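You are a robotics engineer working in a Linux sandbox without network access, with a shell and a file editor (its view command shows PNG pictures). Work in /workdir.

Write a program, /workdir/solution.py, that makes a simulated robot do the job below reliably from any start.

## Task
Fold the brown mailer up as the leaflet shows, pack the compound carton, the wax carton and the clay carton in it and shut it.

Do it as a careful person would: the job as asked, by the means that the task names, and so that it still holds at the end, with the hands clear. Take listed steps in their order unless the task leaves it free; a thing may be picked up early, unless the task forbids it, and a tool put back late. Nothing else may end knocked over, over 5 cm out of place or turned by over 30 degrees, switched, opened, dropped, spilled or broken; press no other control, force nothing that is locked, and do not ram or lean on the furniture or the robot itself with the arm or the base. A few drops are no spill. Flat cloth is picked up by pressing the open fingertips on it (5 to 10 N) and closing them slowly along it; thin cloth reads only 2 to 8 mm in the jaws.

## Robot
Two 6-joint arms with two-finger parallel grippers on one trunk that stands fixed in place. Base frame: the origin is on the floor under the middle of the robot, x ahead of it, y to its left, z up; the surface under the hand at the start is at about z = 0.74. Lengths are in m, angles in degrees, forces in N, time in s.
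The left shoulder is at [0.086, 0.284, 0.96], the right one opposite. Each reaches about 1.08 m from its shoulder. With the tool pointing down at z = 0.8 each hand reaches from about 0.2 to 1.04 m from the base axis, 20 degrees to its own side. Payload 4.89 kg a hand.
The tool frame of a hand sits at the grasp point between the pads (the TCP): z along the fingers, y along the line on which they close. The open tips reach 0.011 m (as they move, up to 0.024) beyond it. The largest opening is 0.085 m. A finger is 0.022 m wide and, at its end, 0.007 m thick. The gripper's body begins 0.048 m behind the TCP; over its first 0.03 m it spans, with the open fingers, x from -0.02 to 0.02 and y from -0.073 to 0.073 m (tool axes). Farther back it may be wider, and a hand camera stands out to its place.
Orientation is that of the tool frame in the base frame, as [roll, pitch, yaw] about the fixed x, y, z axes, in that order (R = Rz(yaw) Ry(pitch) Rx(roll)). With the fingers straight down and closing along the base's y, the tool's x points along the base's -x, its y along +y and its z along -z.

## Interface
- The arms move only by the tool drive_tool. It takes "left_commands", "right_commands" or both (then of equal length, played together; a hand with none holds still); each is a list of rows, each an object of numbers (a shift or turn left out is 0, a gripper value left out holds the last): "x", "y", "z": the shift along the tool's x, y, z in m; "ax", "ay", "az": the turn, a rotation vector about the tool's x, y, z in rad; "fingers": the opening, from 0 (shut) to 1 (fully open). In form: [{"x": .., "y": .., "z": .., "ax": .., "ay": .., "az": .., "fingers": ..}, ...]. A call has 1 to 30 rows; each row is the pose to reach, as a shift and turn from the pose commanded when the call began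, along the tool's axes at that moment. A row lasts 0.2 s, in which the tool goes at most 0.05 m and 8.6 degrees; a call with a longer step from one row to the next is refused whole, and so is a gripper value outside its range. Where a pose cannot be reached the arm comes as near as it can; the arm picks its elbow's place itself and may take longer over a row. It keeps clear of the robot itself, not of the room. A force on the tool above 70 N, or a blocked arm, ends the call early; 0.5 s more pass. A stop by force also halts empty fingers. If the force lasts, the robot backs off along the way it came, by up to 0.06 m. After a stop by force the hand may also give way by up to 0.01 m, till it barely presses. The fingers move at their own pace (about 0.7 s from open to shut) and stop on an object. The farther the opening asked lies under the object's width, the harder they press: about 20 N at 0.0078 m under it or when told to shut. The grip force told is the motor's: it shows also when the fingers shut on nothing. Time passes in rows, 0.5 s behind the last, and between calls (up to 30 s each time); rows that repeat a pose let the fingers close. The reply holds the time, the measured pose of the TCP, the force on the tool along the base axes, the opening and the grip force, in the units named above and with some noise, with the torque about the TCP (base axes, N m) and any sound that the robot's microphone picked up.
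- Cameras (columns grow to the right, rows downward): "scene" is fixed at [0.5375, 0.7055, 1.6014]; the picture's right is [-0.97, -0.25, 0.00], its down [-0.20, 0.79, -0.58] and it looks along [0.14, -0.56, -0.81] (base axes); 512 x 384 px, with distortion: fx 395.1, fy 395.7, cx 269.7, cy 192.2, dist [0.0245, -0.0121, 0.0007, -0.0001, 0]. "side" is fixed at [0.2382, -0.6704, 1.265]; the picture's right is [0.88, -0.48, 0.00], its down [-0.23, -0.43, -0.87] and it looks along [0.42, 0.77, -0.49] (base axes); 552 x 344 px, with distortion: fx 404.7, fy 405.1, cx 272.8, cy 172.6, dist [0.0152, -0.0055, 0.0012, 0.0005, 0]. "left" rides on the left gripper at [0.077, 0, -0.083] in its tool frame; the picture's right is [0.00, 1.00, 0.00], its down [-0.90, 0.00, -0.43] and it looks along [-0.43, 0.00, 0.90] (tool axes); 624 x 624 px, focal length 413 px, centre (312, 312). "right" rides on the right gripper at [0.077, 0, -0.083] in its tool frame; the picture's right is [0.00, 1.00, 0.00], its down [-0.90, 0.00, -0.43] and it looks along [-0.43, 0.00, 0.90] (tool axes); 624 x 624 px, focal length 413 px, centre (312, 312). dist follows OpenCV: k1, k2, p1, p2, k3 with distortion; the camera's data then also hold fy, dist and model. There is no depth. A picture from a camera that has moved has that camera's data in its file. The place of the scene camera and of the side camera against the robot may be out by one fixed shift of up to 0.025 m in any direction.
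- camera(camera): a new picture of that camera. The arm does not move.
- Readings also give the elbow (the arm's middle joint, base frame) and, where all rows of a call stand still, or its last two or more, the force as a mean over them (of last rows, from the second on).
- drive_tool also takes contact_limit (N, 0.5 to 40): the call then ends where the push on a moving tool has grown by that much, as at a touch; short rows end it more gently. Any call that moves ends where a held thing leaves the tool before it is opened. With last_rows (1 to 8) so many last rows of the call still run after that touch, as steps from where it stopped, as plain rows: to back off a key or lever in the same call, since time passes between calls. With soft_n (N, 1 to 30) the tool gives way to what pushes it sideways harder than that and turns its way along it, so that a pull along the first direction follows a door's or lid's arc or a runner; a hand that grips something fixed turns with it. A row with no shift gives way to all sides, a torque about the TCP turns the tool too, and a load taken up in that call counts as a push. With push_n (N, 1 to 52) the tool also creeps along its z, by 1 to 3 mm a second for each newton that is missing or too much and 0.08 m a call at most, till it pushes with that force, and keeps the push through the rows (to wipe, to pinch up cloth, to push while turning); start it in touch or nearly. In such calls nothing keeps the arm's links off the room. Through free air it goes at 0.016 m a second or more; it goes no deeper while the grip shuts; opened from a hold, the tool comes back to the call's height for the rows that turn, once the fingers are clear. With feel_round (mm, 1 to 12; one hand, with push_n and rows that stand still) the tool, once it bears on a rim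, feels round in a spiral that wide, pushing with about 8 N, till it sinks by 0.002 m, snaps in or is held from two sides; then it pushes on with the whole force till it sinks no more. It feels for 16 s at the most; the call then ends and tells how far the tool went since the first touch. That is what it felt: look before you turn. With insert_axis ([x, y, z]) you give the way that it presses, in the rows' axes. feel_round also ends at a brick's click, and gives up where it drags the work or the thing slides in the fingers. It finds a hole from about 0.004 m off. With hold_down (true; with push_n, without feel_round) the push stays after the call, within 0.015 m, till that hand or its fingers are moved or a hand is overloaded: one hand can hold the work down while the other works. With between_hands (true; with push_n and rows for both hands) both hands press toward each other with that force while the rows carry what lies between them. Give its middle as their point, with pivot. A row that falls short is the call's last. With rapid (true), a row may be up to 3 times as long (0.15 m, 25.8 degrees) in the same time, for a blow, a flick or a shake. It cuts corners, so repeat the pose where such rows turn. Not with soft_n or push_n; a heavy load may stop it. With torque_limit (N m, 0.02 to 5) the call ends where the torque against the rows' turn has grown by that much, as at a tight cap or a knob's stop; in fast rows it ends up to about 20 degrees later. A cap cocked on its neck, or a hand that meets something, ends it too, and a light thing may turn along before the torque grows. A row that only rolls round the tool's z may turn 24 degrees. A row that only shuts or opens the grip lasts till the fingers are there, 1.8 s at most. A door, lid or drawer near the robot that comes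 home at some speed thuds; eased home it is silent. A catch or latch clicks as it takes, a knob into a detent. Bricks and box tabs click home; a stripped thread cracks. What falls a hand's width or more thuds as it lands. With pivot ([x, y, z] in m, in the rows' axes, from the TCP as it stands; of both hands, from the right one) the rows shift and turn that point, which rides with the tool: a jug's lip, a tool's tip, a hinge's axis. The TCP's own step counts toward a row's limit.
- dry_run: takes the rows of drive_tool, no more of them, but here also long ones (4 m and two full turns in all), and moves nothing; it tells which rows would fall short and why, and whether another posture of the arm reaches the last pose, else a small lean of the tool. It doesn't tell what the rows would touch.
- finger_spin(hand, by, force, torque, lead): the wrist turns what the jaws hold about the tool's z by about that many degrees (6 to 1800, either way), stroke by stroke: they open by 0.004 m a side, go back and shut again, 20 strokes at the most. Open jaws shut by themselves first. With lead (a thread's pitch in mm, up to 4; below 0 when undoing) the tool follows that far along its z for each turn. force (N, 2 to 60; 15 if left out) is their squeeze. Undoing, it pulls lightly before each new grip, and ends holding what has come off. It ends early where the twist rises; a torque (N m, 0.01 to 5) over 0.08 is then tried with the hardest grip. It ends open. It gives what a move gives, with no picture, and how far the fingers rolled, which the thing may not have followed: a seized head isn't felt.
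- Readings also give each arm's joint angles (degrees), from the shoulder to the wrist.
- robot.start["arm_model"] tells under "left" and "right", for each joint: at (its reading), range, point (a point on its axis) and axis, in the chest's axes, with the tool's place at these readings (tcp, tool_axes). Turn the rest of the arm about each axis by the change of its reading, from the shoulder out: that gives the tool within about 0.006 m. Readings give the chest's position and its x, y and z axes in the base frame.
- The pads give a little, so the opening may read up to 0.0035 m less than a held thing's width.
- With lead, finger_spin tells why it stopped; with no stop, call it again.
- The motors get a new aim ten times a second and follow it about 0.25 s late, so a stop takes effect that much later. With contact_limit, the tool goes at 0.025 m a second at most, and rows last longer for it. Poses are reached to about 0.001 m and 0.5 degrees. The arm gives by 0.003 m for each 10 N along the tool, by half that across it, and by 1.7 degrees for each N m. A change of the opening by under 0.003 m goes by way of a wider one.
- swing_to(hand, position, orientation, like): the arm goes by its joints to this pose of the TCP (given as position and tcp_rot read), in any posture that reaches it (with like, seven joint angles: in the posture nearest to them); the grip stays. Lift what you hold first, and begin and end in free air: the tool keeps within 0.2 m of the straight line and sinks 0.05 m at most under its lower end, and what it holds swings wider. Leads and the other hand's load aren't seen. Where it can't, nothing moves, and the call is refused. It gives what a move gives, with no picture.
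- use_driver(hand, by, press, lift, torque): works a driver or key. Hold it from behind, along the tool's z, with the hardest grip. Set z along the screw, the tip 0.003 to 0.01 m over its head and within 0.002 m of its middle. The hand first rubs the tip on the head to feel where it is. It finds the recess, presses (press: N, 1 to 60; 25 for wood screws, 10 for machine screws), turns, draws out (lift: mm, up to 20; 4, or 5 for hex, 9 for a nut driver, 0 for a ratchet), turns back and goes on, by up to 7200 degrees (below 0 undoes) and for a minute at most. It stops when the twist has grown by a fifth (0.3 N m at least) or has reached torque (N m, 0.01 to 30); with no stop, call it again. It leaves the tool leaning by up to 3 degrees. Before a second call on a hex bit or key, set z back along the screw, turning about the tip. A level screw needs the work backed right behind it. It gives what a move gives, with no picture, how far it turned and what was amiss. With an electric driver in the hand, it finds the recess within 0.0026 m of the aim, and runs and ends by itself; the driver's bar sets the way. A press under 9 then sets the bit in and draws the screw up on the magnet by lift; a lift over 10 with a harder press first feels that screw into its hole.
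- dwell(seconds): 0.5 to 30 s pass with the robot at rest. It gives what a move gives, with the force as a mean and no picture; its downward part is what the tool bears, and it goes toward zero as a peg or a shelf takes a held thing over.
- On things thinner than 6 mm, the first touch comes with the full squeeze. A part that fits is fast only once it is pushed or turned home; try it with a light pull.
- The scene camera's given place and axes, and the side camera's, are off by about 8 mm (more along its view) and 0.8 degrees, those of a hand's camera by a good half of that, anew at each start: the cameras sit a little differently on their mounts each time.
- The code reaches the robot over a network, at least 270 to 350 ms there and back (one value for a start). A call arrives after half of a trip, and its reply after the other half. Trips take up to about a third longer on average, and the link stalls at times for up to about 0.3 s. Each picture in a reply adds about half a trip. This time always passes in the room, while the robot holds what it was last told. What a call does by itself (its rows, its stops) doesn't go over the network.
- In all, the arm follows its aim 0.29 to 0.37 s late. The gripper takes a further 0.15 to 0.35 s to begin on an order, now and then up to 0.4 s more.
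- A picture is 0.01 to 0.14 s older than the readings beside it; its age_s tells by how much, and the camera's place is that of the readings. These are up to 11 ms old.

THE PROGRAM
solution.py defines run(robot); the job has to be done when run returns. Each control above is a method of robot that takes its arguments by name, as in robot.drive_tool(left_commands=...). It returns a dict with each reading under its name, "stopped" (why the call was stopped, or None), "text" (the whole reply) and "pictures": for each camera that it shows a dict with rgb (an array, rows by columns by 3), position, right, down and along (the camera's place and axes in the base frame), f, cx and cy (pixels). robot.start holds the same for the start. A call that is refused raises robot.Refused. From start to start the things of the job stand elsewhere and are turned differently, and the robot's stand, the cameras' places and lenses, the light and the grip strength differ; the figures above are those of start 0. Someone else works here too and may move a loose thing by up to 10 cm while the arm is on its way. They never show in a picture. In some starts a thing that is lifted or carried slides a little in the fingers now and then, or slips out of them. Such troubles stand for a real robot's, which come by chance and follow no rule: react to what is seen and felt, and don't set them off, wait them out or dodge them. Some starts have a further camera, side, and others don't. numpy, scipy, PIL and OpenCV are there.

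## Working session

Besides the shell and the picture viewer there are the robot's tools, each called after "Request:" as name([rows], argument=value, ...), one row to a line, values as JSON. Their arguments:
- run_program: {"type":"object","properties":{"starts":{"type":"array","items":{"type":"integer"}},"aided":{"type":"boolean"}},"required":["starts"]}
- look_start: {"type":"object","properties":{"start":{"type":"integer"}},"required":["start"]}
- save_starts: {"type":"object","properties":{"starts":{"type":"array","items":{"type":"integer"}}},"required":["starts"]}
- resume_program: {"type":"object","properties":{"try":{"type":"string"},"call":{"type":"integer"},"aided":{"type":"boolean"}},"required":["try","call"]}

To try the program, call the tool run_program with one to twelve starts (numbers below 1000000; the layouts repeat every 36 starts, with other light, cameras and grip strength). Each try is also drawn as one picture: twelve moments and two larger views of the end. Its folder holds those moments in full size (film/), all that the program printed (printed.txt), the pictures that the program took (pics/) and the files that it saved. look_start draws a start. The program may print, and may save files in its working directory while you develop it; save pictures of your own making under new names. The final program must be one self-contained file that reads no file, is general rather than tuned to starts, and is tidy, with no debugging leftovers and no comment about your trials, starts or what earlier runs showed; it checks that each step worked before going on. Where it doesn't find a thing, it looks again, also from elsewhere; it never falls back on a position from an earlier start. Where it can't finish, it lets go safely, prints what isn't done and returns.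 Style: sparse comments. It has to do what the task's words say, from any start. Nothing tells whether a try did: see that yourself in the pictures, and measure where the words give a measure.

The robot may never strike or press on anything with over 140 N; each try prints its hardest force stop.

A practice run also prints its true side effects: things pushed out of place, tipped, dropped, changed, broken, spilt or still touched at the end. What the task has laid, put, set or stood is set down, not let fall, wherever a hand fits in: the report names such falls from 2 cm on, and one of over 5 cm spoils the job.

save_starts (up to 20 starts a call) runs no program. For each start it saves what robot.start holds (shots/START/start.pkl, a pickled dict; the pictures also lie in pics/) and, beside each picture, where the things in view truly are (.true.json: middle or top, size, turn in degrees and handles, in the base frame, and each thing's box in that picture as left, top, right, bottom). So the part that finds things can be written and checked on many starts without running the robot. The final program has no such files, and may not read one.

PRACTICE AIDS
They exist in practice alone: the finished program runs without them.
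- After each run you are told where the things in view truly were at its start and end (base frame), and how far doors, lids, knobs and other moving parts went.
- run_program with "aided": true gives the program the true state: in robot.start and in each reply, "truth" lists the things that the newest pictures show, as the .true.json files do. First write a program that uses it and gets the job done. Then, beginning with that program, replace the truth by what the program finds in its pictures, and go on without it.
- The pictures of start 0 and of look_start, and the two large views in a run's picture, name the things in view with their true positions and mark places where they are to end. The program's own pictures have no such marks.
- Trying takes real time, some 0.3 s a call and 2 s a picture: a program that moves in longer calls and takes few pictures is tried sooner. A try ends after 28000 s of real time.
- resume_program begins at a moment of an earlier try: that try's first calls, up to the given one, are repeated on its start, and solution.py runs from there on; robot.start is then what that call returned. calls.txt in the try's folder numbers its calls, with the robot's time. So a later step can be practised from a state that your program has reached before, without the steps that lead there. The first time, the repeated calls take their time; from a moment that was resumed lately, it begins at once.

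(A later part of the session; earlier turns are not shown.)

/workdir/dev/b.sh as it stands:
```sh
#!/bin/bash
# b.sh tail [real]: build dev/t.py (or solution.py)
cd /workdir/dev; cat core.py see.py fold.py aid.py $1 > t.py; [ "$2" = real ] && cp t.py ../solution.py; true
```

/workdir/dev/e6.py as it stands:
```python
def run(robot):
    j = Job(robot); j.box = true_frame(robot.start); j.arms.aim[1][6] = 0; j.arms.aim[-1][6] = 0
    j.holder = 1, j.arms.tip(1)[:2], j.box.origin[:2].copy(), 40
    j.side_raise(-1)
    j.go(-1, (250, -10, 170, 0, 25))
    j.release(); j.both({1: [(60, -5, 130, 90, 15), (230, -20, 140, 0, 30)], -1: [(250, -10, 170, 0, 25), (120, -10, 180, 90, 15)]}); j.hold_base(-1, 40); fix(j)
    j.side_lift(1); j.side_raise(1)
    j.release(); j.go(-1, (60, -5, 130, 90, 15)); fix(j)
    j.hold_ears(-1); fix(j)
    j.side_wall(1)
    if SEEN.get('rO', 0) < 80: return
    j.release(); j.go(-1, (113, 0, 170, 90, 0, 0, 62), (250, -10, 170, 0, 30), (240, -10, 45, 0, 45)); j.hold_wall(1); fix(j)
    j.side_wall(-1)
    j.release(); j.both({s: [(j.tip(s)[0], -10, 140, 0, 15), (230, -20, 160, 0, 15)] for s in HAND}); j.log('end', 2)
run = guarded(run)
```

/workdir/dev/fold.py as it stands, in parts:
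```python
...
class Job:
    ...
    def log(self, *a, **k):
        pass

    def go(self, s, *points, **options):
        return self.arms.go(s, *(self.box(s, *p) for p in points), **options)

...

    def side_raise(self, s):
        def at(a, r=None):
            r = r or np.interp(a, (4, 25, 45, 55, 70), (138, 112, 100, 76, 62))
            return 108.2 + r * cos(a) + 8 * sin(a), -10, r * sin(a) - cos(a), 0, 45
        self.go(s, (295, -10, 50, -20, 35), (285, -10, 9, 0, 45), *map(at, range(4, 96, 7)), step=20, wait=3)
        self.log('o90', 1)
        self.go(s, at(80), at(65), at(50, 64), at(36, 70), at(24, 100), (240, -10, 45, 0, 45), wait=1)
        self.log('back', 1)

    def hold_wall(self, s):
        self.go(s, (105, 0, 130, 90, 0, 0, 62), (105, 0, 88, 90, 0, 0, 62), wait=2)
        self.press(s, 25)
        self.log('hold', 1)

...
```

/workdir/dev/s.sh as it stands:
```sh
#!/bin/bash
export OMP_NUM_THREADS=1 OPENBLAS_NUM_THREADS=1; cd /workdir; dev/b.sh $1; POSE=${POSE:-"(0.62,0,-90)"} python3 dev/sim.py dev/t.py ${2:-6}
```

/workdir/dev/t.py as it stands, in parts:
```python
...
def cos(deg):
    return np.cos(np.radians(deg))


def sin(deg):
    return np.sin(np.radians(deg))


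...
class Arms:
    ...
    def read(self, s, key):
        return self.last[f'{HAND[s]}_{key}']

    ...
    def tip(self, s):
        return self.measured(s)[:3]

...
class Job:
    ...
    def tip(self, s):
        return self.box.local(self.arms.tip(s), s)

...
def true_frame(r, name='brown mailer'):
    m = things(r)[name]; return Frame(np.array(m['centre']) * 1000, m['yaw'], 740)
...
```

```bash
cd /workdir/dev; python3 - <<'E'
s=open('fold.py').read()
a=s.index("    def side_raise(self, s):"); b=s.index("    def hold_wall(self, s):")
s=s[:a]+'''    def side_raise(self, s):
        def at(a, r=None):
            r = r or np.interp(a, (11, 30, 45, 70), (98, 94, 84, 64))
            return 116 + r * cos(a), 0, r * sin(a) - 8, -90, 45
        self.go(s, (295, 0, 50, -90, 35), (285, 0, 11, -90, 45), at(11, 100), *map(at, range(18, 96, 7)), step=20, wait=3)
        self.log('o90', 1)
        self.go(s, at(80), at(65), at(50, 66), at(38, 75), at(28, 100), (240, 0, 45, -90, 45), wait=1)
        self.log('back', 1)

'''+s[b:]
open('fold.py','w').write(s)
E
time POSE="(0.65,0,-90)" LOAD=ears SAVE=side ./s.sh e6.py | cut -c1-230
```

```text
  164 o90      l(-110 0 56.0) f(-0.1 0.3 0.5) | F69 B69 Lid-1 lfe90 rfe86 lbe90 rbe85 lO18 lT87 lI60 | off [4. 1.] -1  T l:leftinnerwall=18 l*:leftinnerwall=14
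  166 back     l(-240 -0 44.8) f(0.0 0.0 0.0) | lO21 lT77 lI55 | off [4. 1.] -1  T l:leftinnerwall=1
  178 hold     l(-45 -5 5.2) f(0.9 0.8 40.0) r(230 -20 140.1) f(0.0 0.0 0.0) | F70 rbe84 lO22 lT76 lI54 | off [3. 1.] -1  T 
      fix [2.6 0.5] -1.0
  187 edge     r(274 0 -0.0) f(7.7 -0.0 0.1) | F71 lbe89 lT75 | off [0. 0.] 0  T r:rightinnerwall=1
  189 lift25   r(269 0 33.7) f(7.8 -0.1 1.3) | lfe89 rO3 rT9 lI53 rI9 | off [-1.  0.] 0  T r:rightinnerwall=2
  190 lift50   r(246 0 60.2) f(6.4 -0.5 4.3) | lO23 rO0 rT14 rI37 | off [-1.  0.] 0  T r:rightinnerwall=2
  192 lift75   r(213 1 74.3) f(3.2 -0.6 7.0) | rfe85 rT9 rI70 | off [-1.  0.] 0  T r:rightinnerwall=2
  194 lifted   r(265 -0 69.5) f(0.0 0.0 0.0) | rT-1 rI27 | off [-1.  0.] 0  T r:rightinnerwall=2
  199 o90      r(116 3 75.5) f(25.9 -8.8 59.6) | F80 B79 Lid0 rfe154 rbe154 rO63 rT134 rI-25 | off [-5.  1.] 1  T r:rightinnerwall=18 r*:rightinnerwall=14
  201 back     r(240 0 45.0) f(0.0 0.0 0.0) | F69 B67 rfe89 rbe88 rO21 rT77 rI49 | off [-5.  1.] 1  T r:rightinnerwall=17
      fix [-1.9  1. ] 1.0
  207 ears     l(-113 0 81.0) f(0.1 -0.2 1.1) g85.5 r(244 -5 45.0) f(-0.2 -0.1 0.1) | rfe88 rO22 lT74 rT76 | off [0. 0.] 0  T l:leftbackear=3 l:leftfrontear=1
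  208 drawn    l(-108 1 73.8) f(0.1 -5.5 26.9) g49.5 r(244 -5 45.0) f(0.0 0.0 0.0) | F83 B81 lfe95 lbe95 lT75 lI54 | off [0. 0.] 0  T l:leftfrontear=9 l:leftbackear=22 l:leftinnerwall=1
  211 ears     l(-113 0 77.8) f(-0.2 0.1 0.7) g85.5 r(244 -5 45.0) f(0.1 -0.0 0.0) | B80 lfe92 lbe90 | off [0. 0.] 0  T l:leftfrontear=6 l:leftbackear=16
  213 drawn    l(-109 1 71.9) f(-0.5 -2.1 12.5) g63.0 r(244 -5 45.0) f(0.0 0.0 0.0) | F92 B91 Lid-1 lfe97 lbe96 lT76 lI55 | off [0. 0.] 0  T l:leftbackear=10 l:leftfrontear=4 l:leftinnerwall=1 l*:leftlidwing=0
  215 hold     l(-109 1 71.1) f(0.4 0.2 24.9) g64.3 r(244 -5 45.0) f(0.0 0.0 0.0) | B92 Lid-3 lfe96 lbe95 | off [1. 2.] 0  T l:leftfrontear=13 l*:leftlidwing=1 l:leftbackear=15 l:leftinnerwall=0
  219 o90      r(139 -10 81.4) f(0.0 0.0 0.0) g64.3 | rfe89 rbe89 rT75 | off [0. 0.] 0  T l:leftfrontear=14 l*:leftlidwing=1 l:leftbackear=11 l:leftinnerwall=0
  223 r90      r(85 -10 60.8) f(1.6 0.1 2.1) g64.7 | rfe90 lbe94 rbe90 rO15 rT90 rI64 | off [-1.  0.] 0  T l:leftfrontear=14 l*:leftlidwing=1 l:leftbackear=11 l:leftinnerwall=0 r:rightinnerwall=4
  225 r130     r(87 -10 38.4) f(-0.0 0.2 1.3) g49.5 | rO12 rT95 rI70 | off [-1.  0.] 0  T l:leftfrontear=14 l*:leftlidwing=1 l:leftbackear=11 l:leftinnerwall=0 r:rightinnerwall=2
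  226 r160     r(97 -10 30.3) f(-0.3 0.1 1.2) g26.9 | rI71 | off [-1.  0.] 0  T l:leftfrontear=14 l*:leftlidwing=1 l:leftbackear=11 l:leftinnerwall=0 r:rightinnerwall=1
  227 r180     r(105 -10 29.0) f(0.0 0.0 0.0) g10.8 |  | off [-1.  0.] 0  T l:leftfrontear=14 l*:leftlidwing=1 l:leftbackear=11 l:leftinnerwall=0 r:rightinnerwall=1
  229 down     r(105 -10 12.4) f(-0.3 0.0 1.4) g10.7 | rO14 rT104 rI76 | off [-1.  0.] 0  T l:leftfrontear=14 l*:leftlidwing=1 l:leftbackear=11 l:leftinnerwall=0 r:rightinnerwall=1
  231 pushed   r(104 -8 5.0) f(2.7 -5.3 40.0) g11.7 | rO0 rT109 rI74 | off [-1.  0.] 0  T l:leftfrontear=14 l*:leftlidwing=1 l:leftbackear=11 l:leftinnerwall=0 r:rightinnerwall=19
  232 open     r(105 -12 8.0) f(-1.7 0.0 3.9) g29.8 | rO2 rT107 rI75 | off [-1.  0.] 0  T l:leftfrontear=14 l*:leftlidwing=1 l:leftbackear=11 l:leftinnerwall=0 r:rightinnerwall=16
  234 side     r(107 -13 96.7) f(0.0 0.0 0.0) g30.1 | rO16 rT104 rI76 | off [-1.  0.] 0  T l:leftfrontear=14 l*:leftlidwing=1 l:leftbackear=11 l:leftinnerwall=0 r:rightinnerwall=2
robot 233s, real 9s, calls 39, fmax 68
real	0m10.015s
user	0m9.820s
sys	0m0.096s
```

```bash
cd /workdir/dev; cat sim.py | sed -n 1,312p
```

```text
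"""Rough home-made stand-in for the cell, for rehearsing motions."""
import sys, pickle, json, time, os
import numpy as np, cv2, mujoco
from scipy.spatial.transform import Rotation as Rot
HANDS = ('left', 'right')
T = 1.5
def mir(p): return [(-x, y) for x, y in p][::-1]
def rect(x0, x1, y0, y1): return [(x0, y0), (x1, y0), (x1, y1), (x0, y1)]
EAR = [(105, 72.5), (166, 72.5), (168.5, 75), (168.5, 127), (144, 140), (105, 142)]
WING = [(97, 146), (108, 148), (120, 154), (135, 168), (150, 186), (162, 204), (162, 249), (97, 271)]
P = {'base': (None, None, None, rect(-108, 108, -69, 69), 0),
     'front wall': ('base', (0, -69), (-1, 0), rect(-105, 105, -144, -69), 210),
     'back wall': ('base', (0, 69), (1, 0), rect(-105, 105, 69, 144), 210),
     'lid': ('back wall', (0, 144), (1, 0), rect(-97, 97, 144, 278.5), 194),
     'tuck flap': ('lid', (0, 278.5), (1, 0), [(-92, 278.5), (92, 278.5), (92, 326), (86, 340), (72, 346.5), (-72, 346.5), (-86, 340), (-92, 326)], 184)}
for s, n in ((1, 'right'), (-1, 'left')):
    f = (lambda p: p) if s > 0 else mir
    P[n + ' back ear'] = ('back wall', (105 * s, 107), (0, -s), f(EAR), 70)
    P[n + ' front ear'] = ('front wall', (105 * s, -107), (0, -s), f([(x, -y) for x, y in EAR][::-1]), 70)
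    P[n + ' lid wing'] = ('lid', (97 * s, 209), (0, -s), f(WING), 125)
    P[n + ' outer wall'] = ('base', (108.2 * s, 0), (0, -s), f(rect(108.2, 183.2, -70.5, 70.5)), 138)
    P[n + ' wall top'] = (n + ' outer wall', (183.2 * s, 0), (0, -s), f(rect(183.2, 190.1, -66, 66)), 141)
    P[n + ' inner wall'] = (n + ' wall top', (190.1 * s, 0), (0, -s), f(rect(190.1, 263.3, -65, 65)), 132)
MU_PAD, MU_CARD = float(os.environ.get('MU_PAD', 0.65)), float(os.environ.get('MU_CARD', 0.55))
TOPLIM = float(os.environ.get('TOPLIM', 176))
def card_xml(c, yaw):
    assets, ex = '', ''
    def body(n):
        nonlocal assets, ex
        par, piv, ax, poly, w = P[n]
        v = ' '.join(f'{x/1000} {y/1000} {z/1000}' for x, y in poly for z in (-T, T))
        assets += f'<mesh name="{n}" vertex="{v}"/>'
        if par is None:
            s = f'<body name="base" pos="{c[0]} {c[1]} 0.7415" euler="0 0 {yaw}"><freejoint/>'
        else:
            hi = TOPLIM if 'wall top' in n or 'inner' in n else 176
            s = f'<body name="{n}"><joint name="{n}" pos="{piv[0]/1000} {piv[1]/1000} 0" axis="{ax[0]} {ax[1]} 0" damping="{w*1.5e-5}" armature="2e-5" frictionloss="1e-3" solreffriction=".004 1" solimpfriction=".999 .9999 .001" range="-150 {hi}"/>'
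        if len(poly) == 4:
            a = np.array(poly) / 1000; m = a.mean(0); h = (a.max(0) - a.min(0)) / 2
            s += f'<geom class="card" name="{n}" type="box" pos="{m[0]} {m[1]} 0" size="{h[0]} {h[1]} {T/1000}"/>'
        else: s += f'<geom class="card" name="{n}" type="mesh" mesh="{n}"/>'
        return s + ''.join(body(k) for k in P if P[k][0] == n) + '</body>'
    b = body('base')
    for n in ('left', 'right'):
        ex += f'<exclude body1="{n} outer wall" body2="{n} inner wall"/>' * 0
    return assets, b, ex
def hand_xml(h):
    s = f'<body name="{h}" gravcomp="1"><freejoint name="{h}"/><inertial pos="0 0 0" mass="1" diaginertia=".01 .01 .01"/>'
    s += '<geom class="hand" type="cylinder" pos="0 0 -.125" size=".038 .04"/><geom class="hand" type="box" pos="0 0 -.07" size=".02 .033 .022"/>'
    s += '<geom class="hand" type="cylinder" pos="0 0 -.22" size=".04 .06"/>'
    s += '<geom class="hand" type="box" pos=".084 0 -.097" euler="0 -25 0" size=".015 .015 .015"/><geom class="hand" type="box" pos=".055 0 -.11" size=".02 .006 .005"/><geom class="hand" type="box" pos="-.05 0 -.088" size=".015 .015 .022"/>'
    eq = ''
    for k, a in (('a', 0), ('b', 180)):
        n = h + k
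        s += f'''<body name="{n}0" pos="0 0 -.1392" euler="0 0 {a}" gravcomp="1">
<body name="{n}d" pos="0 .0306 .0549" gravcomp="1"><joint name="{n}d" class="f"/><geom class="hand" type="box" pos="0 .0345 .02" euler="-7 0 0" size=".012 .006 .029"/><geom class="hand" type="box" pos="0 .016 -.002" size=".01 .018 .006"/></body>
<body name="{n}s" pos="0 .0132 .0609" gravcomp="1"><joint name="{n}s" class="f" range="-1 48"/><geom class="hand" type="box" pos="0 .0185 .022" euler="-40 0 0" size=".0175 .005 .032"/>
<body name="{n}f" pos="0 .037 .044" gravcomp="1"><joint name="{n}f" class="f"/><geom class="hand" type="box" pos="0 .009 -.002" euler="-20 0 0" size=".0125 .014 .006"/>
<geom class="hand" type="box" pos="0 .003 .022" size=".011 .0035 .016"/><geom class="pad" name="{n}p" type="box" pos="0 -.0039 .02577" size=".011 .0037 .01875"/></body></body></body>'''
        eq += f'<joint joint1="{n}d" joint2="{n}s" solref=".004 1" solimp=".99 .999 .001"/><joint joint1="{n}f" joint2="{n}s" polycoef="0 -1 0 0 0" solref=".004 1" solimp=".99 .999 .001"/>'
    eq += f'<joint joint1="{h}as" joint2="{h}bs" solref=".004 1" solimp=".99 .999 .001"/>'
    s += '</body>'
    for k, (r, l) in enumerate(((.045, .05), (.045, .065), (.042, .196))):
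        s += f'<body name="{h}L{k}" mocap="true" pos="0 0 3"><geom class="hand" type="capsule" size="{r} {l}" rgba=".5 .6 .8 1"/></body>'
    return s, eq

class Arm:
    def __init__(s, m):
        s.at = np.radians(m['at']); s.pt = np.array(m['point']) + [0, 0, .96]; s.ax = np.array(m['axis']); s.rng = np.radians(m['range'])
        s.tcp = np.array(m['tcp']) + [0, 0, .96]; s.R = Rot.from_matrix(np.array(m['tool_axes']).T).as_matrix(); s.q = s.at.copy()
    def fk(s, q):
        R = np.eye(3); t = np.zeros(3); pts, axs = [], []
        for i in range(7):
            pts.append(R @ s.pt[i] + t); axs.append(R @ s.ax[i])
            Q = cv2.Rodrigues(s.ax[i] * (q[i] - s.at[i]))[0]
            t = t + R @ (s.pt[i] - Q @ s.pt[i]); R = R @ Q
        return R @ s.tcp + t, R @ s.R, np.array(pts), np.array(axs)
    def ik(s, p, R, it=12):
        q = s.q.copy()
        for _ in range(it):
            t, Q, pts, axs = s.fk(q)
            e = np.r_[p - t, cv2.Rodrigues(R @ Q.T)[0].ravel()]
            if np.abs(e).max() < 2e-4: break
            J = np.vstack([np.cross(axs, t - pts).T, axs.T])
            d = np.linalg.solve(J.T @ J + 1e-4 * np.eye(7), J.T @ e)
            q = np.clip(q + d * min(1, .3 / np.abs(d).max()), s.rng[:, 0], s.rng[:, 1])
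        s.q = q; s.pts = pts
        return np.linalg.norm(e[:3]) + .1 * np.linalg.norm(e[3:])

def segdist(a, b, c, d):
    u = np.linspace(0, 1, 9)[:, None]
    return np.linalg.norm((a + (b - a) * u)[:, None] - (c + (d - c) * u)[None], axis=2).min()
class Refused(Exception): pass
ENV = ([0, 11, 17, 25, 36, 51, 68, 90, 130, 180], np.array([0, .23, .29, .3, .27, .245, .22, .195, .185, .185]) / 210)
def rest_of(m): return np.maximum(0, .6 * (m - 14) - 4)
class Sim:
    Refused = Refused
    def __init__(s, start, pose=None, edge=None):
        S = pickle.load(open(f'/workdir/shots/{start}/start.pkl', 'rb'))
        TT = {t['name']: t for t in json.load(open(f'/workdir/shots/{start}/pics/000_scene.true.json'))['things']}
        m = TT['brown mailer']; c, yaw = (m['centre'], m['yaw']) if pose is None else (pose[:2], pose[2])
        assets, card, ex = card_xml(c, yaw)
        hs = [hand_xml(h) for h in HANDS]
        s.cartons = [n for n in TT if 'carton' in n]
        if pose is not None:
            for n, (X, Y) in zip(sorted(s.cartons), ((-.13, -.42), (-.1, .42), (-.02, -.44))): TT[n]['centre'] = [c[0] + X, c[1] + Y]; TT[n]['yaw'] = 90
        cart = ''.join(f'<body name="{n}" pos="{t["centre"][0]} {t["centre"][1]} {.74+t["size"][2]/2}" euler="0 0 {t["yaw"]}"><freejoint/><geom type="box" size="{t["size"][0]/2} {t["size"][1]/2} {t["size"][2]/2}" mass=".06" contype="4" conaffinity="7" friction=".45" rgba="{dict(co=".8 .1 .1",wa=".1 .5 .2",cl=".1 .2 .8")[n[:2]]} 1"/></body>' for n, t in TT.items() if 'carton' in n)
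        edge = edge or 0.42
        xml = f'''<mujoco><option timestep=".002" cone="elliptic" impratio="10" integrator="implicitfast"/>
<default><geom solref=".005 1" solimp=".95 .99 .001"/>
<default class="card"><geom density="160" contype="1" conaffinity="7" friction="{MU_CARD}" rgba=".75 .6 .4 1"/></default>
<default class="hand"><geom contype="2" conaffinity="5" friction=".5" density="500" rgba=".25 .25 .25 1"/><default class="pad"><geom friction="{MU_PAD}" priority="1" rgba=".5 .5 .5 1"/></default></default>
<default class="f"><joint axis="1 0 0" armature=".002" damping=".1"/></default></default>
<asset>{assets}</asset><worldbody><geom name="table" type="box" pos="{edge+.4} 0 .69" size=".4 1 .05" contype="4" conaffinity="7" friction=".4" rgba=".8 .82 .82 1"/>
{card}{hs[0][0]}{hs[1][0]}{cart}</worldbody><equality>{hs[0][1]}{hs[1][1]}
<joint name="rightO" joint1="right inner wall" polycoef="1.5708 0 0 0 0" active="false"/><joint name="rightT" joint1="right wall top" polycoef="1.5708 0 0 0 0" active="false"/><joint name="rightI" joint1="right outer wall" polycoef="1.5708 0 0 0 0" active="false"/>
<joint name="leftO" joint1="left inner wall" polycoef="1.5708 0 0 0 0" active="false"/><joint name="leftT" joint1="left wall top" polycoef="1.5708 0 0 0 0" active="false"/><joint name="leftI" joint1="left outer wall" polycoef="1.5708 0 0 0 0" active="false"/></equality>
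<contact>{ex}</contact><actuator>''' + ''.join(f'<position name="{h}" joint="{h}as" kp="25" kv="1" forcerange="-2.3 2.3"/>' for h in HANDS) + '</actuator></mujoco>'
        s.m = m = mujoco.MjModel.from_xml_string(xml); s.d = d = mujoco.MjData(m)
        s.names = [n for n in P if n != 'base']
        s.jid = np.array([m.joint(n).id for n in s.names]); s.qa = m.jnt_qposadr[s.jid]; s.w = np.array([P[n][4] for n in s.names], float)
        s.mx = np.full(len(s.names), 5.)
        s.arm = {h: Arm(S['arm_model'][h]) for h in HANDS}; s.S = S
        s.cmd, s.fing, s.fcur, s.hold, s.F, s.bid = {}, {}, {}, {}, {}, {}
        for h in HANDS:
            p = np.array(S[h + '_position']); R = Rot.from_euler('xyz', S[h + '_tcp_rot'], degrees=True)
            d.joint(h).qpos[:] = np.r_[p, R.as_quat(scalar_first=True)]
            s.cmd[h] = (p, R.as_matrix()); s.fing[h] = s.fcur[h] = 1.; s.hold[h] = None; s.F[h] = np.zeros(3); s.bid[h] = m.body(h).id
            a = m.joint(h).dofadr[0]; m.dof_damping[a:a + 3] = 110; m.dof_damping[a + 3:a + 6] = 1.2
        s.touched = {}; s.frames = []; s.sound = []; s.warned = {}; s.ncall = 0; s.fmax = 0; s.rng = np.random.default_rng(start); s.Tq = {}
        mujoco.mj_forward(m, d); s.tick(); s.start = s.reply(None); s.start['arm_model'] = S['arm_model']; s.start['pictures'] = S['pictures']
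    def warn(s, k, msg):
        if s.d.time - s.warned.get(k, -9) > 1.5: print(f'      !! {s.d.time:.1f}', msg)
        s.warned[k] = s.d.time
    def tick(s, arms=True):
        """0.02 s"""
        m, d = s.m, s.d
        th = np.degrees(d.qpos[s.qa]); s.mx = np.maximum(s.mx, th); r = rest_of(s.mx)
        fl = np.clip(s.mx / 25, 0, 1) * .02 / 210; m.dof_frictionloss[m.jnt_dofadr[s.jid]] = fl * s.w; m.jnt_stiffness[s.jid] = (np.interp(s.mx, *ENV) - fl) * s.w / np.radians(s.mx - r); m.qpos_spring[s.qa] = np.radians(r)
        for i, h in enumerate(HANDS):
            s.fcur[h] += np.clip(s.fing[h] - s.fcur[h], -.03, .03)
            w = s.fcur[h] * .0854 - (.008 if s.fing[h] == 0 else 0)
            d.ctrl[i] = np.arcsin(.037 / .0575) - np.arcsin((w / 2 - .0056) / .0575)
        for k in range(5):
            for h in HANDS:
                b = s.bid[h]; p, R = s.cmd[h]
                u = np.r_[p[:2] - (.06, .42 if h == 'left' else -.42), 0]; p = p + u / np.linalg.norm(u) * 1.2e-4 * s.F[h][2]
                F = 3000 * (p - d.xpos[b]); tq = 34 * cv2.Rodrigues(R @ d.xmat[b].reshape(3, 3).T)[0].ravel()
                d.xfrc_applied[b, :3] = F; d.xfrc_applied[b, 3:] = tq
            mujoco.mj_step(m, d, 2)
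        Fs = {h: np.zeros(3) for h in HANDS}; f6 = np.zeros(6)
        root = m.body_rootid[m.geom_bodyid]; g = d.contact.geom
        if d.ncon:
            for h in HANDS:
                for i in np.nonzero((root[g] == s.bid[h]).any(1))[0]:
                    mujoco.mj_contactForce(m, d, i, f6); f = d.contact.frame[i].reshape(3, 3).T @ f6[:3]
                    k = int(root[g[i, 1]] == s.bid[h]); Fs[h] += f if k else -f
                    if m.geom_bodyid[g[i, k]] == s.bid[h] and f6[0] > .3: s.warn(h + 'body', f'{h} hand body geom {g[i,k]-m.body_geomadr[s.bid[h]]} touches {m.geom(g[i,1-k]).name} {f6[0]:.1f}N')
                    if f6[0] > float(os.environ.get('TRACE', 1e9)) and not s.hold[h]: s.warn(h + 'tr', f'{h} geom {g[i,k]} {m.body(m.geom_bodyid[g[i,k]]).name} on {m.geom(g[i,1-k]).name} {f6[0]:.0f}N at {(d.body("base").xmat.reshape(3,3).T @ (d.contact.pos[i] - d.body("base").xpos) * 1000).round()} n {(d.body("base").xmat.reshape(3,3).T @ d.contact.frame[i][:3]).round(1)} tool {(d.body(h).xmat.reshape(3,3).T @ (d.contact.pos[i] - d.body(h).xpos) * 1000).round()}')
                    if f6[0] > .15: s.touched.setdefault(h[0] + ('' if m.geom(g[i, k]).name else '*') + ':' + (m.geom(g[i, 1 - k]).name or m.body(m.geom_bodyid[g[i, 1 - k]]).name), []).append(f6[0])
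                    if m.geom(g[i, 1 - k]).name == 'table' and not m.geom(g[i, k]).name and f6[0] > .3: s.warn(h + 'tab', f'{h} knuckle on table')
            for i in np.nonzero((m.body_mocapid[m.geom_bodyid[g]] >= 0).any(1))[0]:
                s.warn('link', 'arm link touches ' + ' '.join(m.body(m.geom_bodyid[x]).name for x in g[i]))
        for h in HANDS:
            s.F[h] = .5 * s.F[h] + .5 * Fs[h]; s.fmax = max(s.fmax, np.linalg.norm(s.F[h]))
            if s.hold[h]:
                n, ax = s.hold[h]; s.cmd[h] = (s.cmd[h][0] + ax * np.clip((n + s.F[h] @ ax) * .001, -.02, .02) * .02, s.cmd[h][1])
        for n, sg in (('right', 1), ('left', -1)):
            if not d.eq_active[m.equality(n + 'O').id]:
                tip = s.local(n + ' inner wall', (263.3 * sg, 0))
                if abs(tip[0] * sg - 101.3) < 2.5 and tip[2] < 4.5:
                    for k in 'OTI': d.eq_active[m.equality(n + k).id] = 1
                    s.sound.append('click')
        if arms and round(d.time / .02) % 5 == 0: s.place_arms()
    def local(s, n, xy):
        d = s.d; b = d.body(n); p = b.xpos + b.xmat.reshape(3, 3) @ np.r_[xy, 0] / 1000; B = d.body('base')
        return B.xmat.reshape(3, 3).T @ (p - B.xpos) * 1000
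    def place_arms(s):
        segs = {}
        for h in HANDS:
            A = s.arm[h]; e = A.ik(*s.cmd[h]); p = A.pts
            if e > .003: s.warn(h + 'reach', f'{h} out of reach {e:.3f} q={np.degrees(A.q).round()}')
            elif abs(np.sin(A.q[5])) < .25: s.warn(h + 'sing', f'{h} near wrist singularity q={np.degrees(A.q).round()}')
            pc, Rc = s.cmd[h]; w = pc - .242 * Rc[:, 2]
            L = [(w, p[5]), (p[5], p[4]), (p[4], p[3])]
            segs[h] = [(a, b, .05) for a, b in L] + [(w, pc - .09 * Rc[:, 2], .04), (pc + Rc @ [0, .055, -.065], pc + Rc @ [0, -.055, -.065], .018), (pc + Rc @ [.085, 0, -.095], pc + Rc @ [-.05, 0, -.09], .022), (pc + .015 * Rc[:, 2], pc - .06 * Rc[:, 2], .018)]
            for k, (a, b) in enumerate(L):
                i = s.m.body(f'{h}L{k}').mocapid[0]; s.d.mocap_pos[i] = (a + b) / 2
                q = np.zeros(4); mujoco.mju_quatZ2Vec(q, b - a); s.d.mocap_quat[i] = q
        dm, i, j = min((segdist(a, b, c, e) - r - t, i, j) for i, (a, b, r) in enumerate(segs['left']) for j, (c, e, t) in enumerate(segs['right']))
        if dm < .02: s.warn('arms', f'arms within {dm*1000:.0f} mm (parts {i},{j})')
    def pose(s, h):
        b = s.d.body(h); return b.xpos.copy(), b.xmat.reshape(3, 3).copy()
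    def truth(s):
        out = []; d = s.d
        for n in ['base'] + s.cartons:
            b = d.body(n); R = b.xmat.reshape(3, 3)
            out.append(dict(name='brown mailer' if n == 'base' else n, centre=b.xpos.round(3).tolist(), yaw=float(np.round(np.degrees(np.arctan2(R[1, 0], R[0, 0])), 0)), tilt=int(np.degrees(np.arccos(min(1, R[2, 2]))))))
        return out + [dict(name='brown mailer ' + n, now=float(np.degrees(d.qpos[a]))) for n, a in zip(s.names, s.qa)]
    def reply(s, stopped, mean=None):
        r = dict(stopped=stopped, text='', time_s=round(s.d.time, 1), truth=s.truth(), pictures={})
        for h in HANDS:
            p, R = s.pose(h)
            r[h + '_position'] = p.round(4).tolist(); r[h + '_tcp_rot'] = Rot.from_matrix(R).as_euler('xyz', degrees=True).round(1).tolist()
            r[h + '_wrist_force'] = (s.F[h] + s.rng.normal(0, .2, 3)).round(1).tolist()
            if mean: r[h + '_mean force'] = s.F[h].round(2).tolist()
            r[h + '_finger_gap'] = max(0, float(2 * (.0056 + .0575 * np.sin(np.arcsin(.037 / .0575) - s.d.joint(h + 'as').qpos[0]))))
            r[h + '_joint angles'] = np.degrees(s.arm[h].q).round(1).tolist()
        if s.sound: r['sound'] = r['text'] = ', '.join(s.sound); s.sound = []
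        return r
    def idle(s, t):
        for _ in range(int(t / .02)): s.tick()
    def dwell(s, seconds):
        s.idle(min(seconds, 2)); return s.reply(None, True)
    def drive_tool(s, left_commands=None, right_commands=None, contact_limit=None, push_n=None, insert_axis=None, hold_down=False, last_rows=None):
        s.ncall += 1
        C = {h: c for h, c in zip(HANDS, (left_commands, right_commands)) if c}
        n = len(next(iter(C.values()))); assert n <= 30 and all(len(c) == n for c in C.values())
        rows = {h: np.array([[0.] * 6] + [[r.get(k, 0) for k in ('x', 'y', 'z', 'ax', 'ay', 'az')] for r in c]) for h, c in C.items()}
        for h, a in rows.items():
            q = Rot.from_rotvec(a[:, 3:]); dq = (q[:-1].inv() * q[1:]).as_rotvec(degrees=True)
            roll = np.linalg.norm(dq[:, :2], axis=1) < .01
            if np.linalg.norm(np.diff(a[:, :3], axis=0), axis=1).max() > .05 or (np.linalg.norm(dq, axis=1) > np.where(roll, 24, 8.6)).any(): raise Refused('row too long')
            if np.abs(a).max() > 1e-5: s.hold[h] = None
        base = {h: s.cmd[h] for h in C}; F0 = {h: s.F[h].copy() for h in HANDS}; off = {h: np.zeros(3) for h in C}; stopped = None
        for k in range(n):
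            dur = .2
            if contact_limit: dur = max(dur, max(np.linalg.norm(a[k + 1, :3] - a[k, :3]) for a in rows.values()) / .025)
            for h in C:
                f = C[h][k].get('fingers')
                if f is not None:
                    if f != s.fing[h] and np.abs(rows[h][k + 1] - rows[h][k]).max() < 1e-6: dur = max(dur, .3 + .7 * abs(f - s.fcur[h]))
                    s.fing[h] = f
            N = int(round(dur / .02))
            for j in range(1, N + 1):
                for h, a in rows.items():
                    p0, R0 = base[h]; v = a[k] + (a[k + 1] - a[k]) * j / N
                    Ra, Rb = cv2.Rodrigues(a[k, 3:])[0], cv2.Rodrigues(a[k + 1, 3:])[0]
                    R = R0 @ Ra @ cv2.Rodrigues(cv2.Rodrigues(Ra.T @ Rb)[0] * j / N)[0]
                    if push_n:
                        ax = R0 @ np.array(insert_axis, float) / np.linalg.norm(insert_axis) if insert_axis is not None else R[:, 2]
                        e = push_n + s.F[h] @ ax
                        off[h] += ax * .02 * (max(.016, e * .001) if np.linalg.norm(s.F[h]) < .1 else np.clip(e * .002, -.03, .03))
                        if hold_down: hd = (push_n, ax)
                    s.cmd[h] = (p0 + R0 @ v[:3] + off[h], R)
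                s.tick()
                for h in C:
                    if contact_limit and np.linalg.norm(s.F[h] - F0[h]) > contact_limit: stopped = 'the force on the tool changed by as much as was asked'
                    if np.linalg.norm(s.F[h]) > 70: stopped = 'force over 70 N'
                if stopped: break
            if stopped: break
        if stopped:
            for h in HANDS:
                if not s.hold[h]: s.cmd[h] = s.pose(h)
        if hold_down:
            for h in C: s.hold[h] = hd
        s.idle(.3)
        return s.reply(stopped, not stopped and n > 1 and all(np.abs(a[-1] - a[-2]).max() < 1e-9 for a in rows.values()))
    def camera(s, camera):
        return dict(pictures={camera: None}, truth=s.truth(), stopped=None)
    def snap(s, tag='', eye=(-.35, -.45, .38), f=620, at=(0, 0, .06)):
        s.frames.append(s.render(tag, eye, f, at))
    def render(s, tag, eye, f, at, W=480, H=380):
        m, d = s.m, s.d; c = d.body('base').xpos + at; e = c + eye
        z = -np.array(eye) / np.linalg.norm(eye); x = np.cross(z, [0, 0, 1]); x /= np.linalg.norm(x); y = np.cross(z, x); Rc = np.array([x, y, z])
        im = np.full((H, W, 3), 205, np.uint8); zb = np.zeros((H, W)); from scipy.spatial import ConvexHull
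        if not hasattr(s, 'hulls'):
            s.hulls = {}
            for i in range(1, m.ngeom):
                t, z3 = m.geom_type[i], m.geom_size[i]; an = np.arange(10) * np.pi / 5
                if t == 7: k = m.geom_dataid[i]; v = m.mesh_vert[m.mesh_vertadr[k]:][:m.mesh_vertnum[k]]
                elif t == 6: v = np.array([[a, b, c_] for a in (-1, 1) for b in (-1, 1) for c_ in (-1, 1)]) * z3
                else: v = np.array([[z3[0] * np.cos(a), z3[0] * np.sin(a), u * (z3[1] + (t == 3) * .03)] for a in an for u in (-1, 1)])
                hl = ConvexHull(v); s.hulls[i] = (v, hl.simplices, hl.equations[:, :3])
        ids = np.zeros((H, W), int)
        for i, (v, tri, nr) in s.hulls.items():
            if m.body_mocapid[m.geom_bodyid[i]] >= 0: continue
            R = d.geom_xmat[i].reshape(3, 3); q = (v @ R.T + d.geom_xpos[i] - e) @ Rc.T
            if q[:, 2].min() < .05: continue
            uv = q[:, :2] / q[:, 2:] * f + (W / 2, H / 2); nw = nr @ R.T; nc = nw @ Rc.T
            for t, n, n2 in zip(tri, nc, nw):
                k = n @ q[t[0]]
                if k >= -1e-9: continue
                x0, y0 = np.clip(np.floor(uv[t].min(0)).astype(int), 0, (W, H)); x1, y1 = np.clip(np.ceil(uv[t].max(0)).astype(int) + 1, 0, (W, H))
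                if x1 <= x0 or y1 <= y0: continue
                mk = np.zeros((y1 - y0, x1 - x0), np.uint8); cv2.fillConvexPoly(mk, ((uv[t] - (x0, y0)) * 16).astype(np.int32), 1, 8, 4)
                iz = (n[0] * (np.arange(x0, x1)[None] - W / 2) / f + n[1] * (np.arange(y0, y1)[:, None] - H / 2) / f + n[2]) / k
                iz = np.minimum(iz, 1 / q[t, 2].min()); ok = (mk > 0) & (iz > zb[y0:y1, x0:x1])
                zb[y0:y1, x0:x1][ok] = iz[ok]; ids[y0:y1, x0:x1][ok] = i
                im[y0:y1, x0:x1][ok] = m.geom_rgba[i][2::-1] * 255 * (.72 + .28 * n2 @ [-.45, -.2, .87])
        im[1:][ids[1:] != ids[:-1]] //= 2; im[:, 1:][ids[:, 1:] != ids[:, :-1]] //= 2
        cv2.putText(im, f'{s.d.time:.1f} {tag}', (4, 16), 0, .55, (0, 0, 200), 2)
        return im
    def save(s, fn):
        pickle.dump(({k: getattr(s, k) for k in ('mx', 'cmd', 'fing', 'fcur', 'hold', 'F')}, s.d.qpos.copy(), s.d.eq_active.copy(), s.d.time, {h: s.arm[h].q for h in HANDS}), open(fn, 'wb'))
    def load(s, fn):
        a, s.d.qpos[:], s.d.eq_active[:], s.d.time, q = pickle.load(open(fn, 'rb')); s.__dict__.update(a)
        for h in HANDS: s.arm[h].q = q[h]
        s.tick(False) if mujoco.mj_forward(s.m, s.d) is None else 0
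        s.place_arms(); s.start = dict(s.start, **s.reply(None))
    def film(s, fn='/workdir/dev/m.png', cols=4):
        fr = s.frames[-16:]
        if not fr: return
        cols = min(cols, len(fr)); fr = fr + [fr[0] * 0] * (-len(fr) % cols)
        cv2.imwrite(fn, np.vstack([np.hstack(fr[k:k + cols]) for k in range(0, len(fr), cols)]))
if __name__ == '__main__':
    ns = {}; exec(compile(open(sys.argv[1]).read(), sys.argv[1], 'exec'), ns)
    s = Sim(int(sys.argv[2]), eval(os.environ.get('POSE', 'None')), eval(os.environ.get('EDGE', 'None'))); t = time.time()
    if os.environ.get('LOAD'): s.load('/workdir/dev/' + os.environ['LOAD'] + '.state')
    try: ns['run'](s)
    finally: s.film(); print(f'robot {s.d.time:.0f}s, real {time.time()-t:.0f}s, calls {s.ncall}, fmax {s.fmax:.0f}')
    if os.environ.get('SAVE'): s.save('/workdir/dev/' + os.environ['SAVE'] + '.state')
```

```bash
cd /workdir/dev; cat > e7.py <<'E'
def run(robot):
    j = Job(robot); j.box = true_frame(robot.start); j.arms.aim[1][6] = 0; j.arms.aim[-1][6] = 0
    j.holder = 1, j.arms.tip(1)[:2], j.box.origin[:2].copy(), 40
    s=-1
    def at(a, r=None):
        r = r or np.interp(a, (11, 30, 45, 70), (98, 94, 84, 64))
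        return 116 + r * cos(a), 0, r * sin(a) - 8, -90, 45
    j.go(s, (295, 0, 50, -90, 35), (285, 0, 11, -90, 45))
    for x in 260, 245, 235, 225, 215:
        j.go(s, (x, 0, 11, -90, 45), wait=1); j.log(f'x{x}', 1, eye=(-.5, .2, .05), at=(0,.2,.05))
    for a in 18, 25, 32, 45, 60, 75, 95:
        j.go(s, at(a), wait=1); j.log(f'a{a}', 1, eye=(-.5, .2, .05), at=(0,.2,.05))
E
TRACE=1 POSE="(0.65,0,-90)" LOAD=ears ./s.sh e7.py | cut -c1-230
```

```text
  161 x260     l(-260 -0 11.0) f(0.0 0.0 0.0) | F72 B70 lfe87 rfe86 lbe84 rbe85 lT-1 lI27 | off [0. 0.] 0  T 
  162 x245     l(-245 0 11.1) f(-0.1 0.0 -0.0) | lT0 lI29 | off [0. 0.] 0  T l*:leftinnerwall=0
  162 x235     l(-235 -0 11.0) f(-0.2 0.0 -0.1) | lO1 lT1 lI32 | off [0. 0.] 0  T l*:leftinnerwall=0 l:leftinnerwall=0
      !! 162.5 left geom 27 leftaf on left inner wall 3N at [-249.   -5.   44.] n [-0.8 -0.   0.6] tool [ 12.   3. -13.]
  163 x225     l(-228 0 14.2) f(-11.8 -2.2 9.1) | lO0 lT0 lI40 | off [0. 0.] 0  T l*:leftinnerwall=5 l:leftinnerwall=0
  164 x215     l(-224 1 18.4) f(-29.0 -4.8 21.8) | lT-1 lI46 | off [ 1. -0.] 0  T l*:leftinnerwall=10 l:leftinnerwall=2
  164 a18      l(-209 0 21.8) f(-2.6 0.3 -0.2) | lO6 lT5 lI45 | off [ 3. -0.] -1  T l*:leftinnerwall=15 l:leftinnerwall=10
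  165 a25      l(-203 0 32.1) f(-3.3 0.1 -0.4) | lO12 lT7 lI50 | off [ 3. -0.] -1  T l:leftinnerwall=1
  166 a32      l(-196 0 41.1) f(-4.1 -0.1 -0.0) | lO17 lT9 lI56 | off [ 3. -0.] -1  T l:leftinnerwall=2
  167 a45      l(-177 0 52.1) f(-5.2 -0.6 2.0) | lO26 lT13 lI77 | off [ 3. -0.] -1  T l:leftinnerwall=2
  167 a60      l(-161 1 61.4) f(-28.7 -4.8 21.8) | lO37 lI87 | off [3. 1.] -1  T l:leftinnerwall=9
  168 a75      l(-141 2 64.8) f(-30.5 -5.7 33.5) | F73 B71 lfe103 lbe105 lO44 lT121 lI-10 | off [4. 1.] -1  T l:leftinnerwall=13
  169 a95      l(-116 3 76.2) f(-27.0 -10.9 61.3) | F80 B80 lfe151 lbe151 lO66 lT135 lI-29 | off [4. 1.] -1  T l:leftinnerwall=18
robot 169s, real 2s, calls 13, fmax 69
```

```bash
cd /workdir/dev; python3 - <<'E'
s=open('fold.py').read()
a=s.index("    def side_raise(self, s):"); b=s.index("    def hold_wall(self, s):")
s=s[:a]+'''    def side_raise(self, s):
        def at(a):
            r = np.interp(a, (4, 25, 45), (138, 112, 108))
            return 108.2 + r * cos(a) + 6 * sin(a), -10, r * sin(a) - cos(a), 0, 45
        self.go(s, (295, -10, 50, -20, 35), (285, -10, 9, 0, 45), *map(at, range(4, 117, 7)), step=20, wait=3)
        self.log('o90', 1)
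        self.go(s, *map(at, range(105, 30, -10)), (240, -10, 60, 0, 45), wait=1)
        self.log('back', 1)

'''+s[b:]
open('fold.py','w').write(s)
E
time POSE="(0.65,0,-90)" LOAD=ears SAVE=side ./s.sh e6.py | cut -c1-200
```

```text
  166 o90      l(-67 -10 98.4) f(-1.9 -0.2 2.4) | F72 B70 lfe102 rfe86 lbe101 rbe85 lO94 lT10 lI57 | off [0. 0.] 0  T l*:leftinnerwall=2 l:leftinnerwall=2
  168 back     l(-240 -10 60.1) f(0.0 0.0 0.0) | lfe88 lbe85 lO47 lT1 lI33 | off [0. 0.] 0  T l:leftinnerwall=2 l*:leftinnerwall=0
  179 hold     l(-45 -5 5.2) f(0.9 0.9 40.0) r(230 -20 140.1) f(0.0 0.0 0.0) | rbe84 lO43 lT0 lI32 | off [ 0. -0.] 0  T 
  187 edge     r(274 -0 -0.0) f(7.6 0.0 0.1) | F73 lfe87 lbe84 | off [ 0. -0.] 0  T r:rightinnerwall=1
  189 lift25   r(268 0 33.7) f(7.8 -0.1 1.3) | rO4 rT9 rI9 | off [-1.  0.] 0  T r:rightinnerwall=3
  191 lift50   r(246 0 60.2) f(6.3 -0.3 4.3) | rO0 rT14 lI31 rI37 | off [-1.  0.] 0  T r:rightinnerwall=3
  193 lift75   r(213 1 74.3) f(3.2 -0.3 7.0) | rfe85 rT9 rI70 | off [-1.  0.] 0  T r:rightinnerwall=2
  194 lifted   r(265 -0 69.5) f(0.0 0.0 0.0) | rT-1 rI27 | off [-1.  0.] 0  T r:rightinnerwall=2
  201 o90      r(67 -10 98.3) f(1.4 0.1 2.5) | rfe101 rbe100 rO93 rT10 rI58 | off [-1.  0.] 0  T r*:rightinnerwall=2 r:rightinnerwall=2
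  204 back     r(240 -10 60.0) f(0.0 0.0 0.0) | rfe88 rbe87 rO47 rT1 rI33 | off [-1.  0.] 0  T r:rightinnerwall=2 r*:rightinnerwall=0
  210 ears     l(-113 0 80.4) f(0.2 0.2 0.7) g85.5 r(241 -10 60.0) f(0.2 -0.0 -0.1) | rT0 | off [0. 0.] 0  T l:leftfrontear=2 l:leftbackear=2
  211 drawn    l(-109 2 73.3) f(-0.3 -3.3 25.4) g49.5 r(241 -10 60.0) f(0.0 0.0 0.0) | F88 B84 lfe93 lbe89 | off [0. 1.] 0  T l:leftfrontear=10 l:leftbackear=18
  214 ears     l(-113 -0 76.1) f(-0.3 -0.1 1.0) g85.5 r(241 -10 60.0) f(0.0 0.0 0.2) | F85 B83 lfe88 lbe85 rbe86 rO46 | off [0. 1.] 0  T l:leftfrontear=7 l:leftbackear=14
  216 drawn    l(-110 1 71.6) f(-1.3 -1.2 11.5) g63.5 r(241 -10 60.0) f(0.0 0.0 0.0) | F92 B92 Lid-3 lfe92 rfe89 lbe90 rbe89 | off [0. 1.] -1  T l:leftbackear=8 l:leftfrontear=6 l*:leftlidwing=1
  218 hold     l(-110 1 70.9) f(0.5 0.9 25.0) g64.5 r(241 -10 60.0) f(0.0 0.0 0.0) |  | off [0. 2.] -1  T l:leftfrontear=14 l*:leftlidwing=1 l:leftbackear=12
      fix [0.  1.5] -1.0
  221 o90      r(139 -10 81.5) f(0.8 -0.1 0.4) g64.3 | rfe90 rbe90 rO81 rT3 rI36 | off [0. 0.] 1  T l:leftfrontear=14 l*:leftlidwing=1 l:leftbackear=11 r*:rightinnerwall=0 r:rightinnerwall=1
  224 r90      r(85 -10 61.1) f(2.7 0.1 3.5) g65.3 | lO42 rO85 rT12 rI88 | off [0. 0.] 0  T l:leftfrontear=15 l*:leftlidwing=1 l:leftbackear=11 r:rightinnerwall=2 r:rightouterwall=2
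  226 r130     r(87 -10 39.3) f(1.8 0.0 4.2) g51.1 | rO86 rT11 rI121 | off [-1.  0.] 0  T l:leftfrontear=15 l*:leftlidwing=1 l:leftbackear=10 r:rightouterwall=6 r:rightinnerwall=2
  228 r160     r(96 -10 30.1) f(-3.3 0.2 1.0) g27.9 | rO90 rT12 rI144 rW-3 | off [0. 0.] 0  T l:leftfrontear=14 l*:leftlidwing=1 l:leftbackear=11 r:rightouterwall=10 r:rightinnerwall=12
  229 r180     r(103 -10 28.5) f(-4.3 -0.0 -1.1) g12.4 | Lid-2 lbe89 rO91 rT35 rI139 rW-2 | off [0. 0.] 0  T l:leftfrontear=13 l*:leftlidwing=1 l:leftbackear=9 r:rightouterwall=5 r:rightinnerwall=6
  230 down     r(104 -10 12.7) f(-1.4 0.3 2.4) g12.2 | rT39 rI137 rW-1 | off [0. 0.] 0  T l:leftfrontear=12 l:leftbackear=7 r:rightouterwall=3 r:rightinnerwall=3 l*:leftlidwing=0
      !! 230.5 right hand body geom 1 touches right wall top 2.5N
  232 pushed   r(104 -7 7.1) f(4.5 -4.8 39.8) g13.0 | Lid-3 rO89 rT78 lI30 rI100 rW0 | off [0. 0.] 1  T l:leftfrontear=14 l*:leftlidwing=1 l:leftbackear=12 r:rightouterwall=8 r:rightinnerwall=3 r*:rig
  234 open     r(105 -13 9.0) f(-1.1 0.1 0.3) g30.4 | rT79 rI92 | off [0. 0.] 0 sound=click CLICK ['click']  T l:leftfrontear=14 l*:leftlidwing=1 l:leftbackear=11 r:rightouterwall=7 r*:rightwalltop=21
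  235 side     r(105 -10 109.9) f(0.0 0.0 -0.0) g30.1 | rI89 | off [0. 0.] 0  T l:leftfrontear=13 l*:leftlidwing=1 l:leftbackear=6 r:rightinnerwall=2
  247 hold     l(-239 -10 45.0) f(0.0 0.0 0.0) r(105 0 78.0) f(-1.7 0.8 24.9) g61.3 | F91 B91 Lid0 lfe88 lbe88 rT89 rI88 | off [-3.  5.] 1  T l:leftfrontear=12 l*:leftlidwing=1 l:leftbackear=6 r*:righ
      fix [-3.1  5.4] 1.0
  249 o90      l(-139 -10 81.5) f(-0.7 -0.1 0.2) g64.3 | F90 lfe89 lbe89 lO81 lT2 rT90 lI34 rI89 | off [0. 0.] 0  T r:rightwalltop=5 l*:leftinnerwall=1 l:leftinnerwall=1
  253 r90      l(-84 -10 60.9) f(-0.6 0.0 2.6) g64.8 | B90 lfe90 lbe90 lO90 rO90 lT13 lI84 | off [ 1. -0.] 0  T l:leftinnerwall=2 r:rightwalltop=4
  255 r130     l(-87 -10 38.6) f(0.3 0.0 2.3) g49.9 | F88 lO88 lT11 lI121 | off [ 1. -0.] 0  T l:leftinnerwall=2 r:rightwalltop=4
  256 r160     l(-96 -10 30.1) f(3.4 -0.0 0.8) g27.9 | lO90 rO89 lT12 lI144 | off [ 1. -0.] 0  T l:leftinnerwall=3 r:rightwalltop=4 l:leftouterwall=4
  257 r180     l(-103 -10 28.5) f(4.8 0.1 -1.4) g12.0 | lO91 lT36 lI139 | off [-0. -1.] 0  T l:leftinnerwall=5 r:rightwalltop=4 l:leftouterwall=4
  259 down     l(-104 -10 12.2) f(2.4 0.4 0.9) g11.7 | F89 lT40 lI136 | off [-0. -1.] 0  T l:leftinnerwall=3 r:rightwalltop=4 l:leftouterwall=2
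      !! 259.0 left hand body geom 1 touches left wall top 2.7N
  261 pushed   l(-104 -8 5.6) f(-3.6 -5.3 40.0) g12.9 | F88 lO89 lT92 lI86 | off [0. 0.] 0  T l:leftouterwall=8 l:leftinnerwall=3 r:rightwalltop=4 l*:leftwalltop=19
  262 open     l(-106 -12 7.8) f(-0.1 -0.1 1.3) g30.1 | lT86 lI89 | off [0. 0.] 0 sound=click CLICK ['click']  T l:leftouterwall=6 l*:leftwalltop=13 l:leftinnerwall=2 r:rightwalltop=4
  263 side     l(-107 -12 96.7) f(0.0 0.0 0.0) g30.1 | lT85 | off [0. 0.] 0  T r:rightwalltop=4
  268 end      | B89 rT85 | off [-0.  0.] 0  T r:rightwalltop=4
robot 268s, real 14s, calls 57, fmax 41
real	0m15.082s
user	0m14.576s
sys	0m0.165s
```

```bash
cd /workdir/dev; ./b.sh e6.py real
```

```text
(no output)
```

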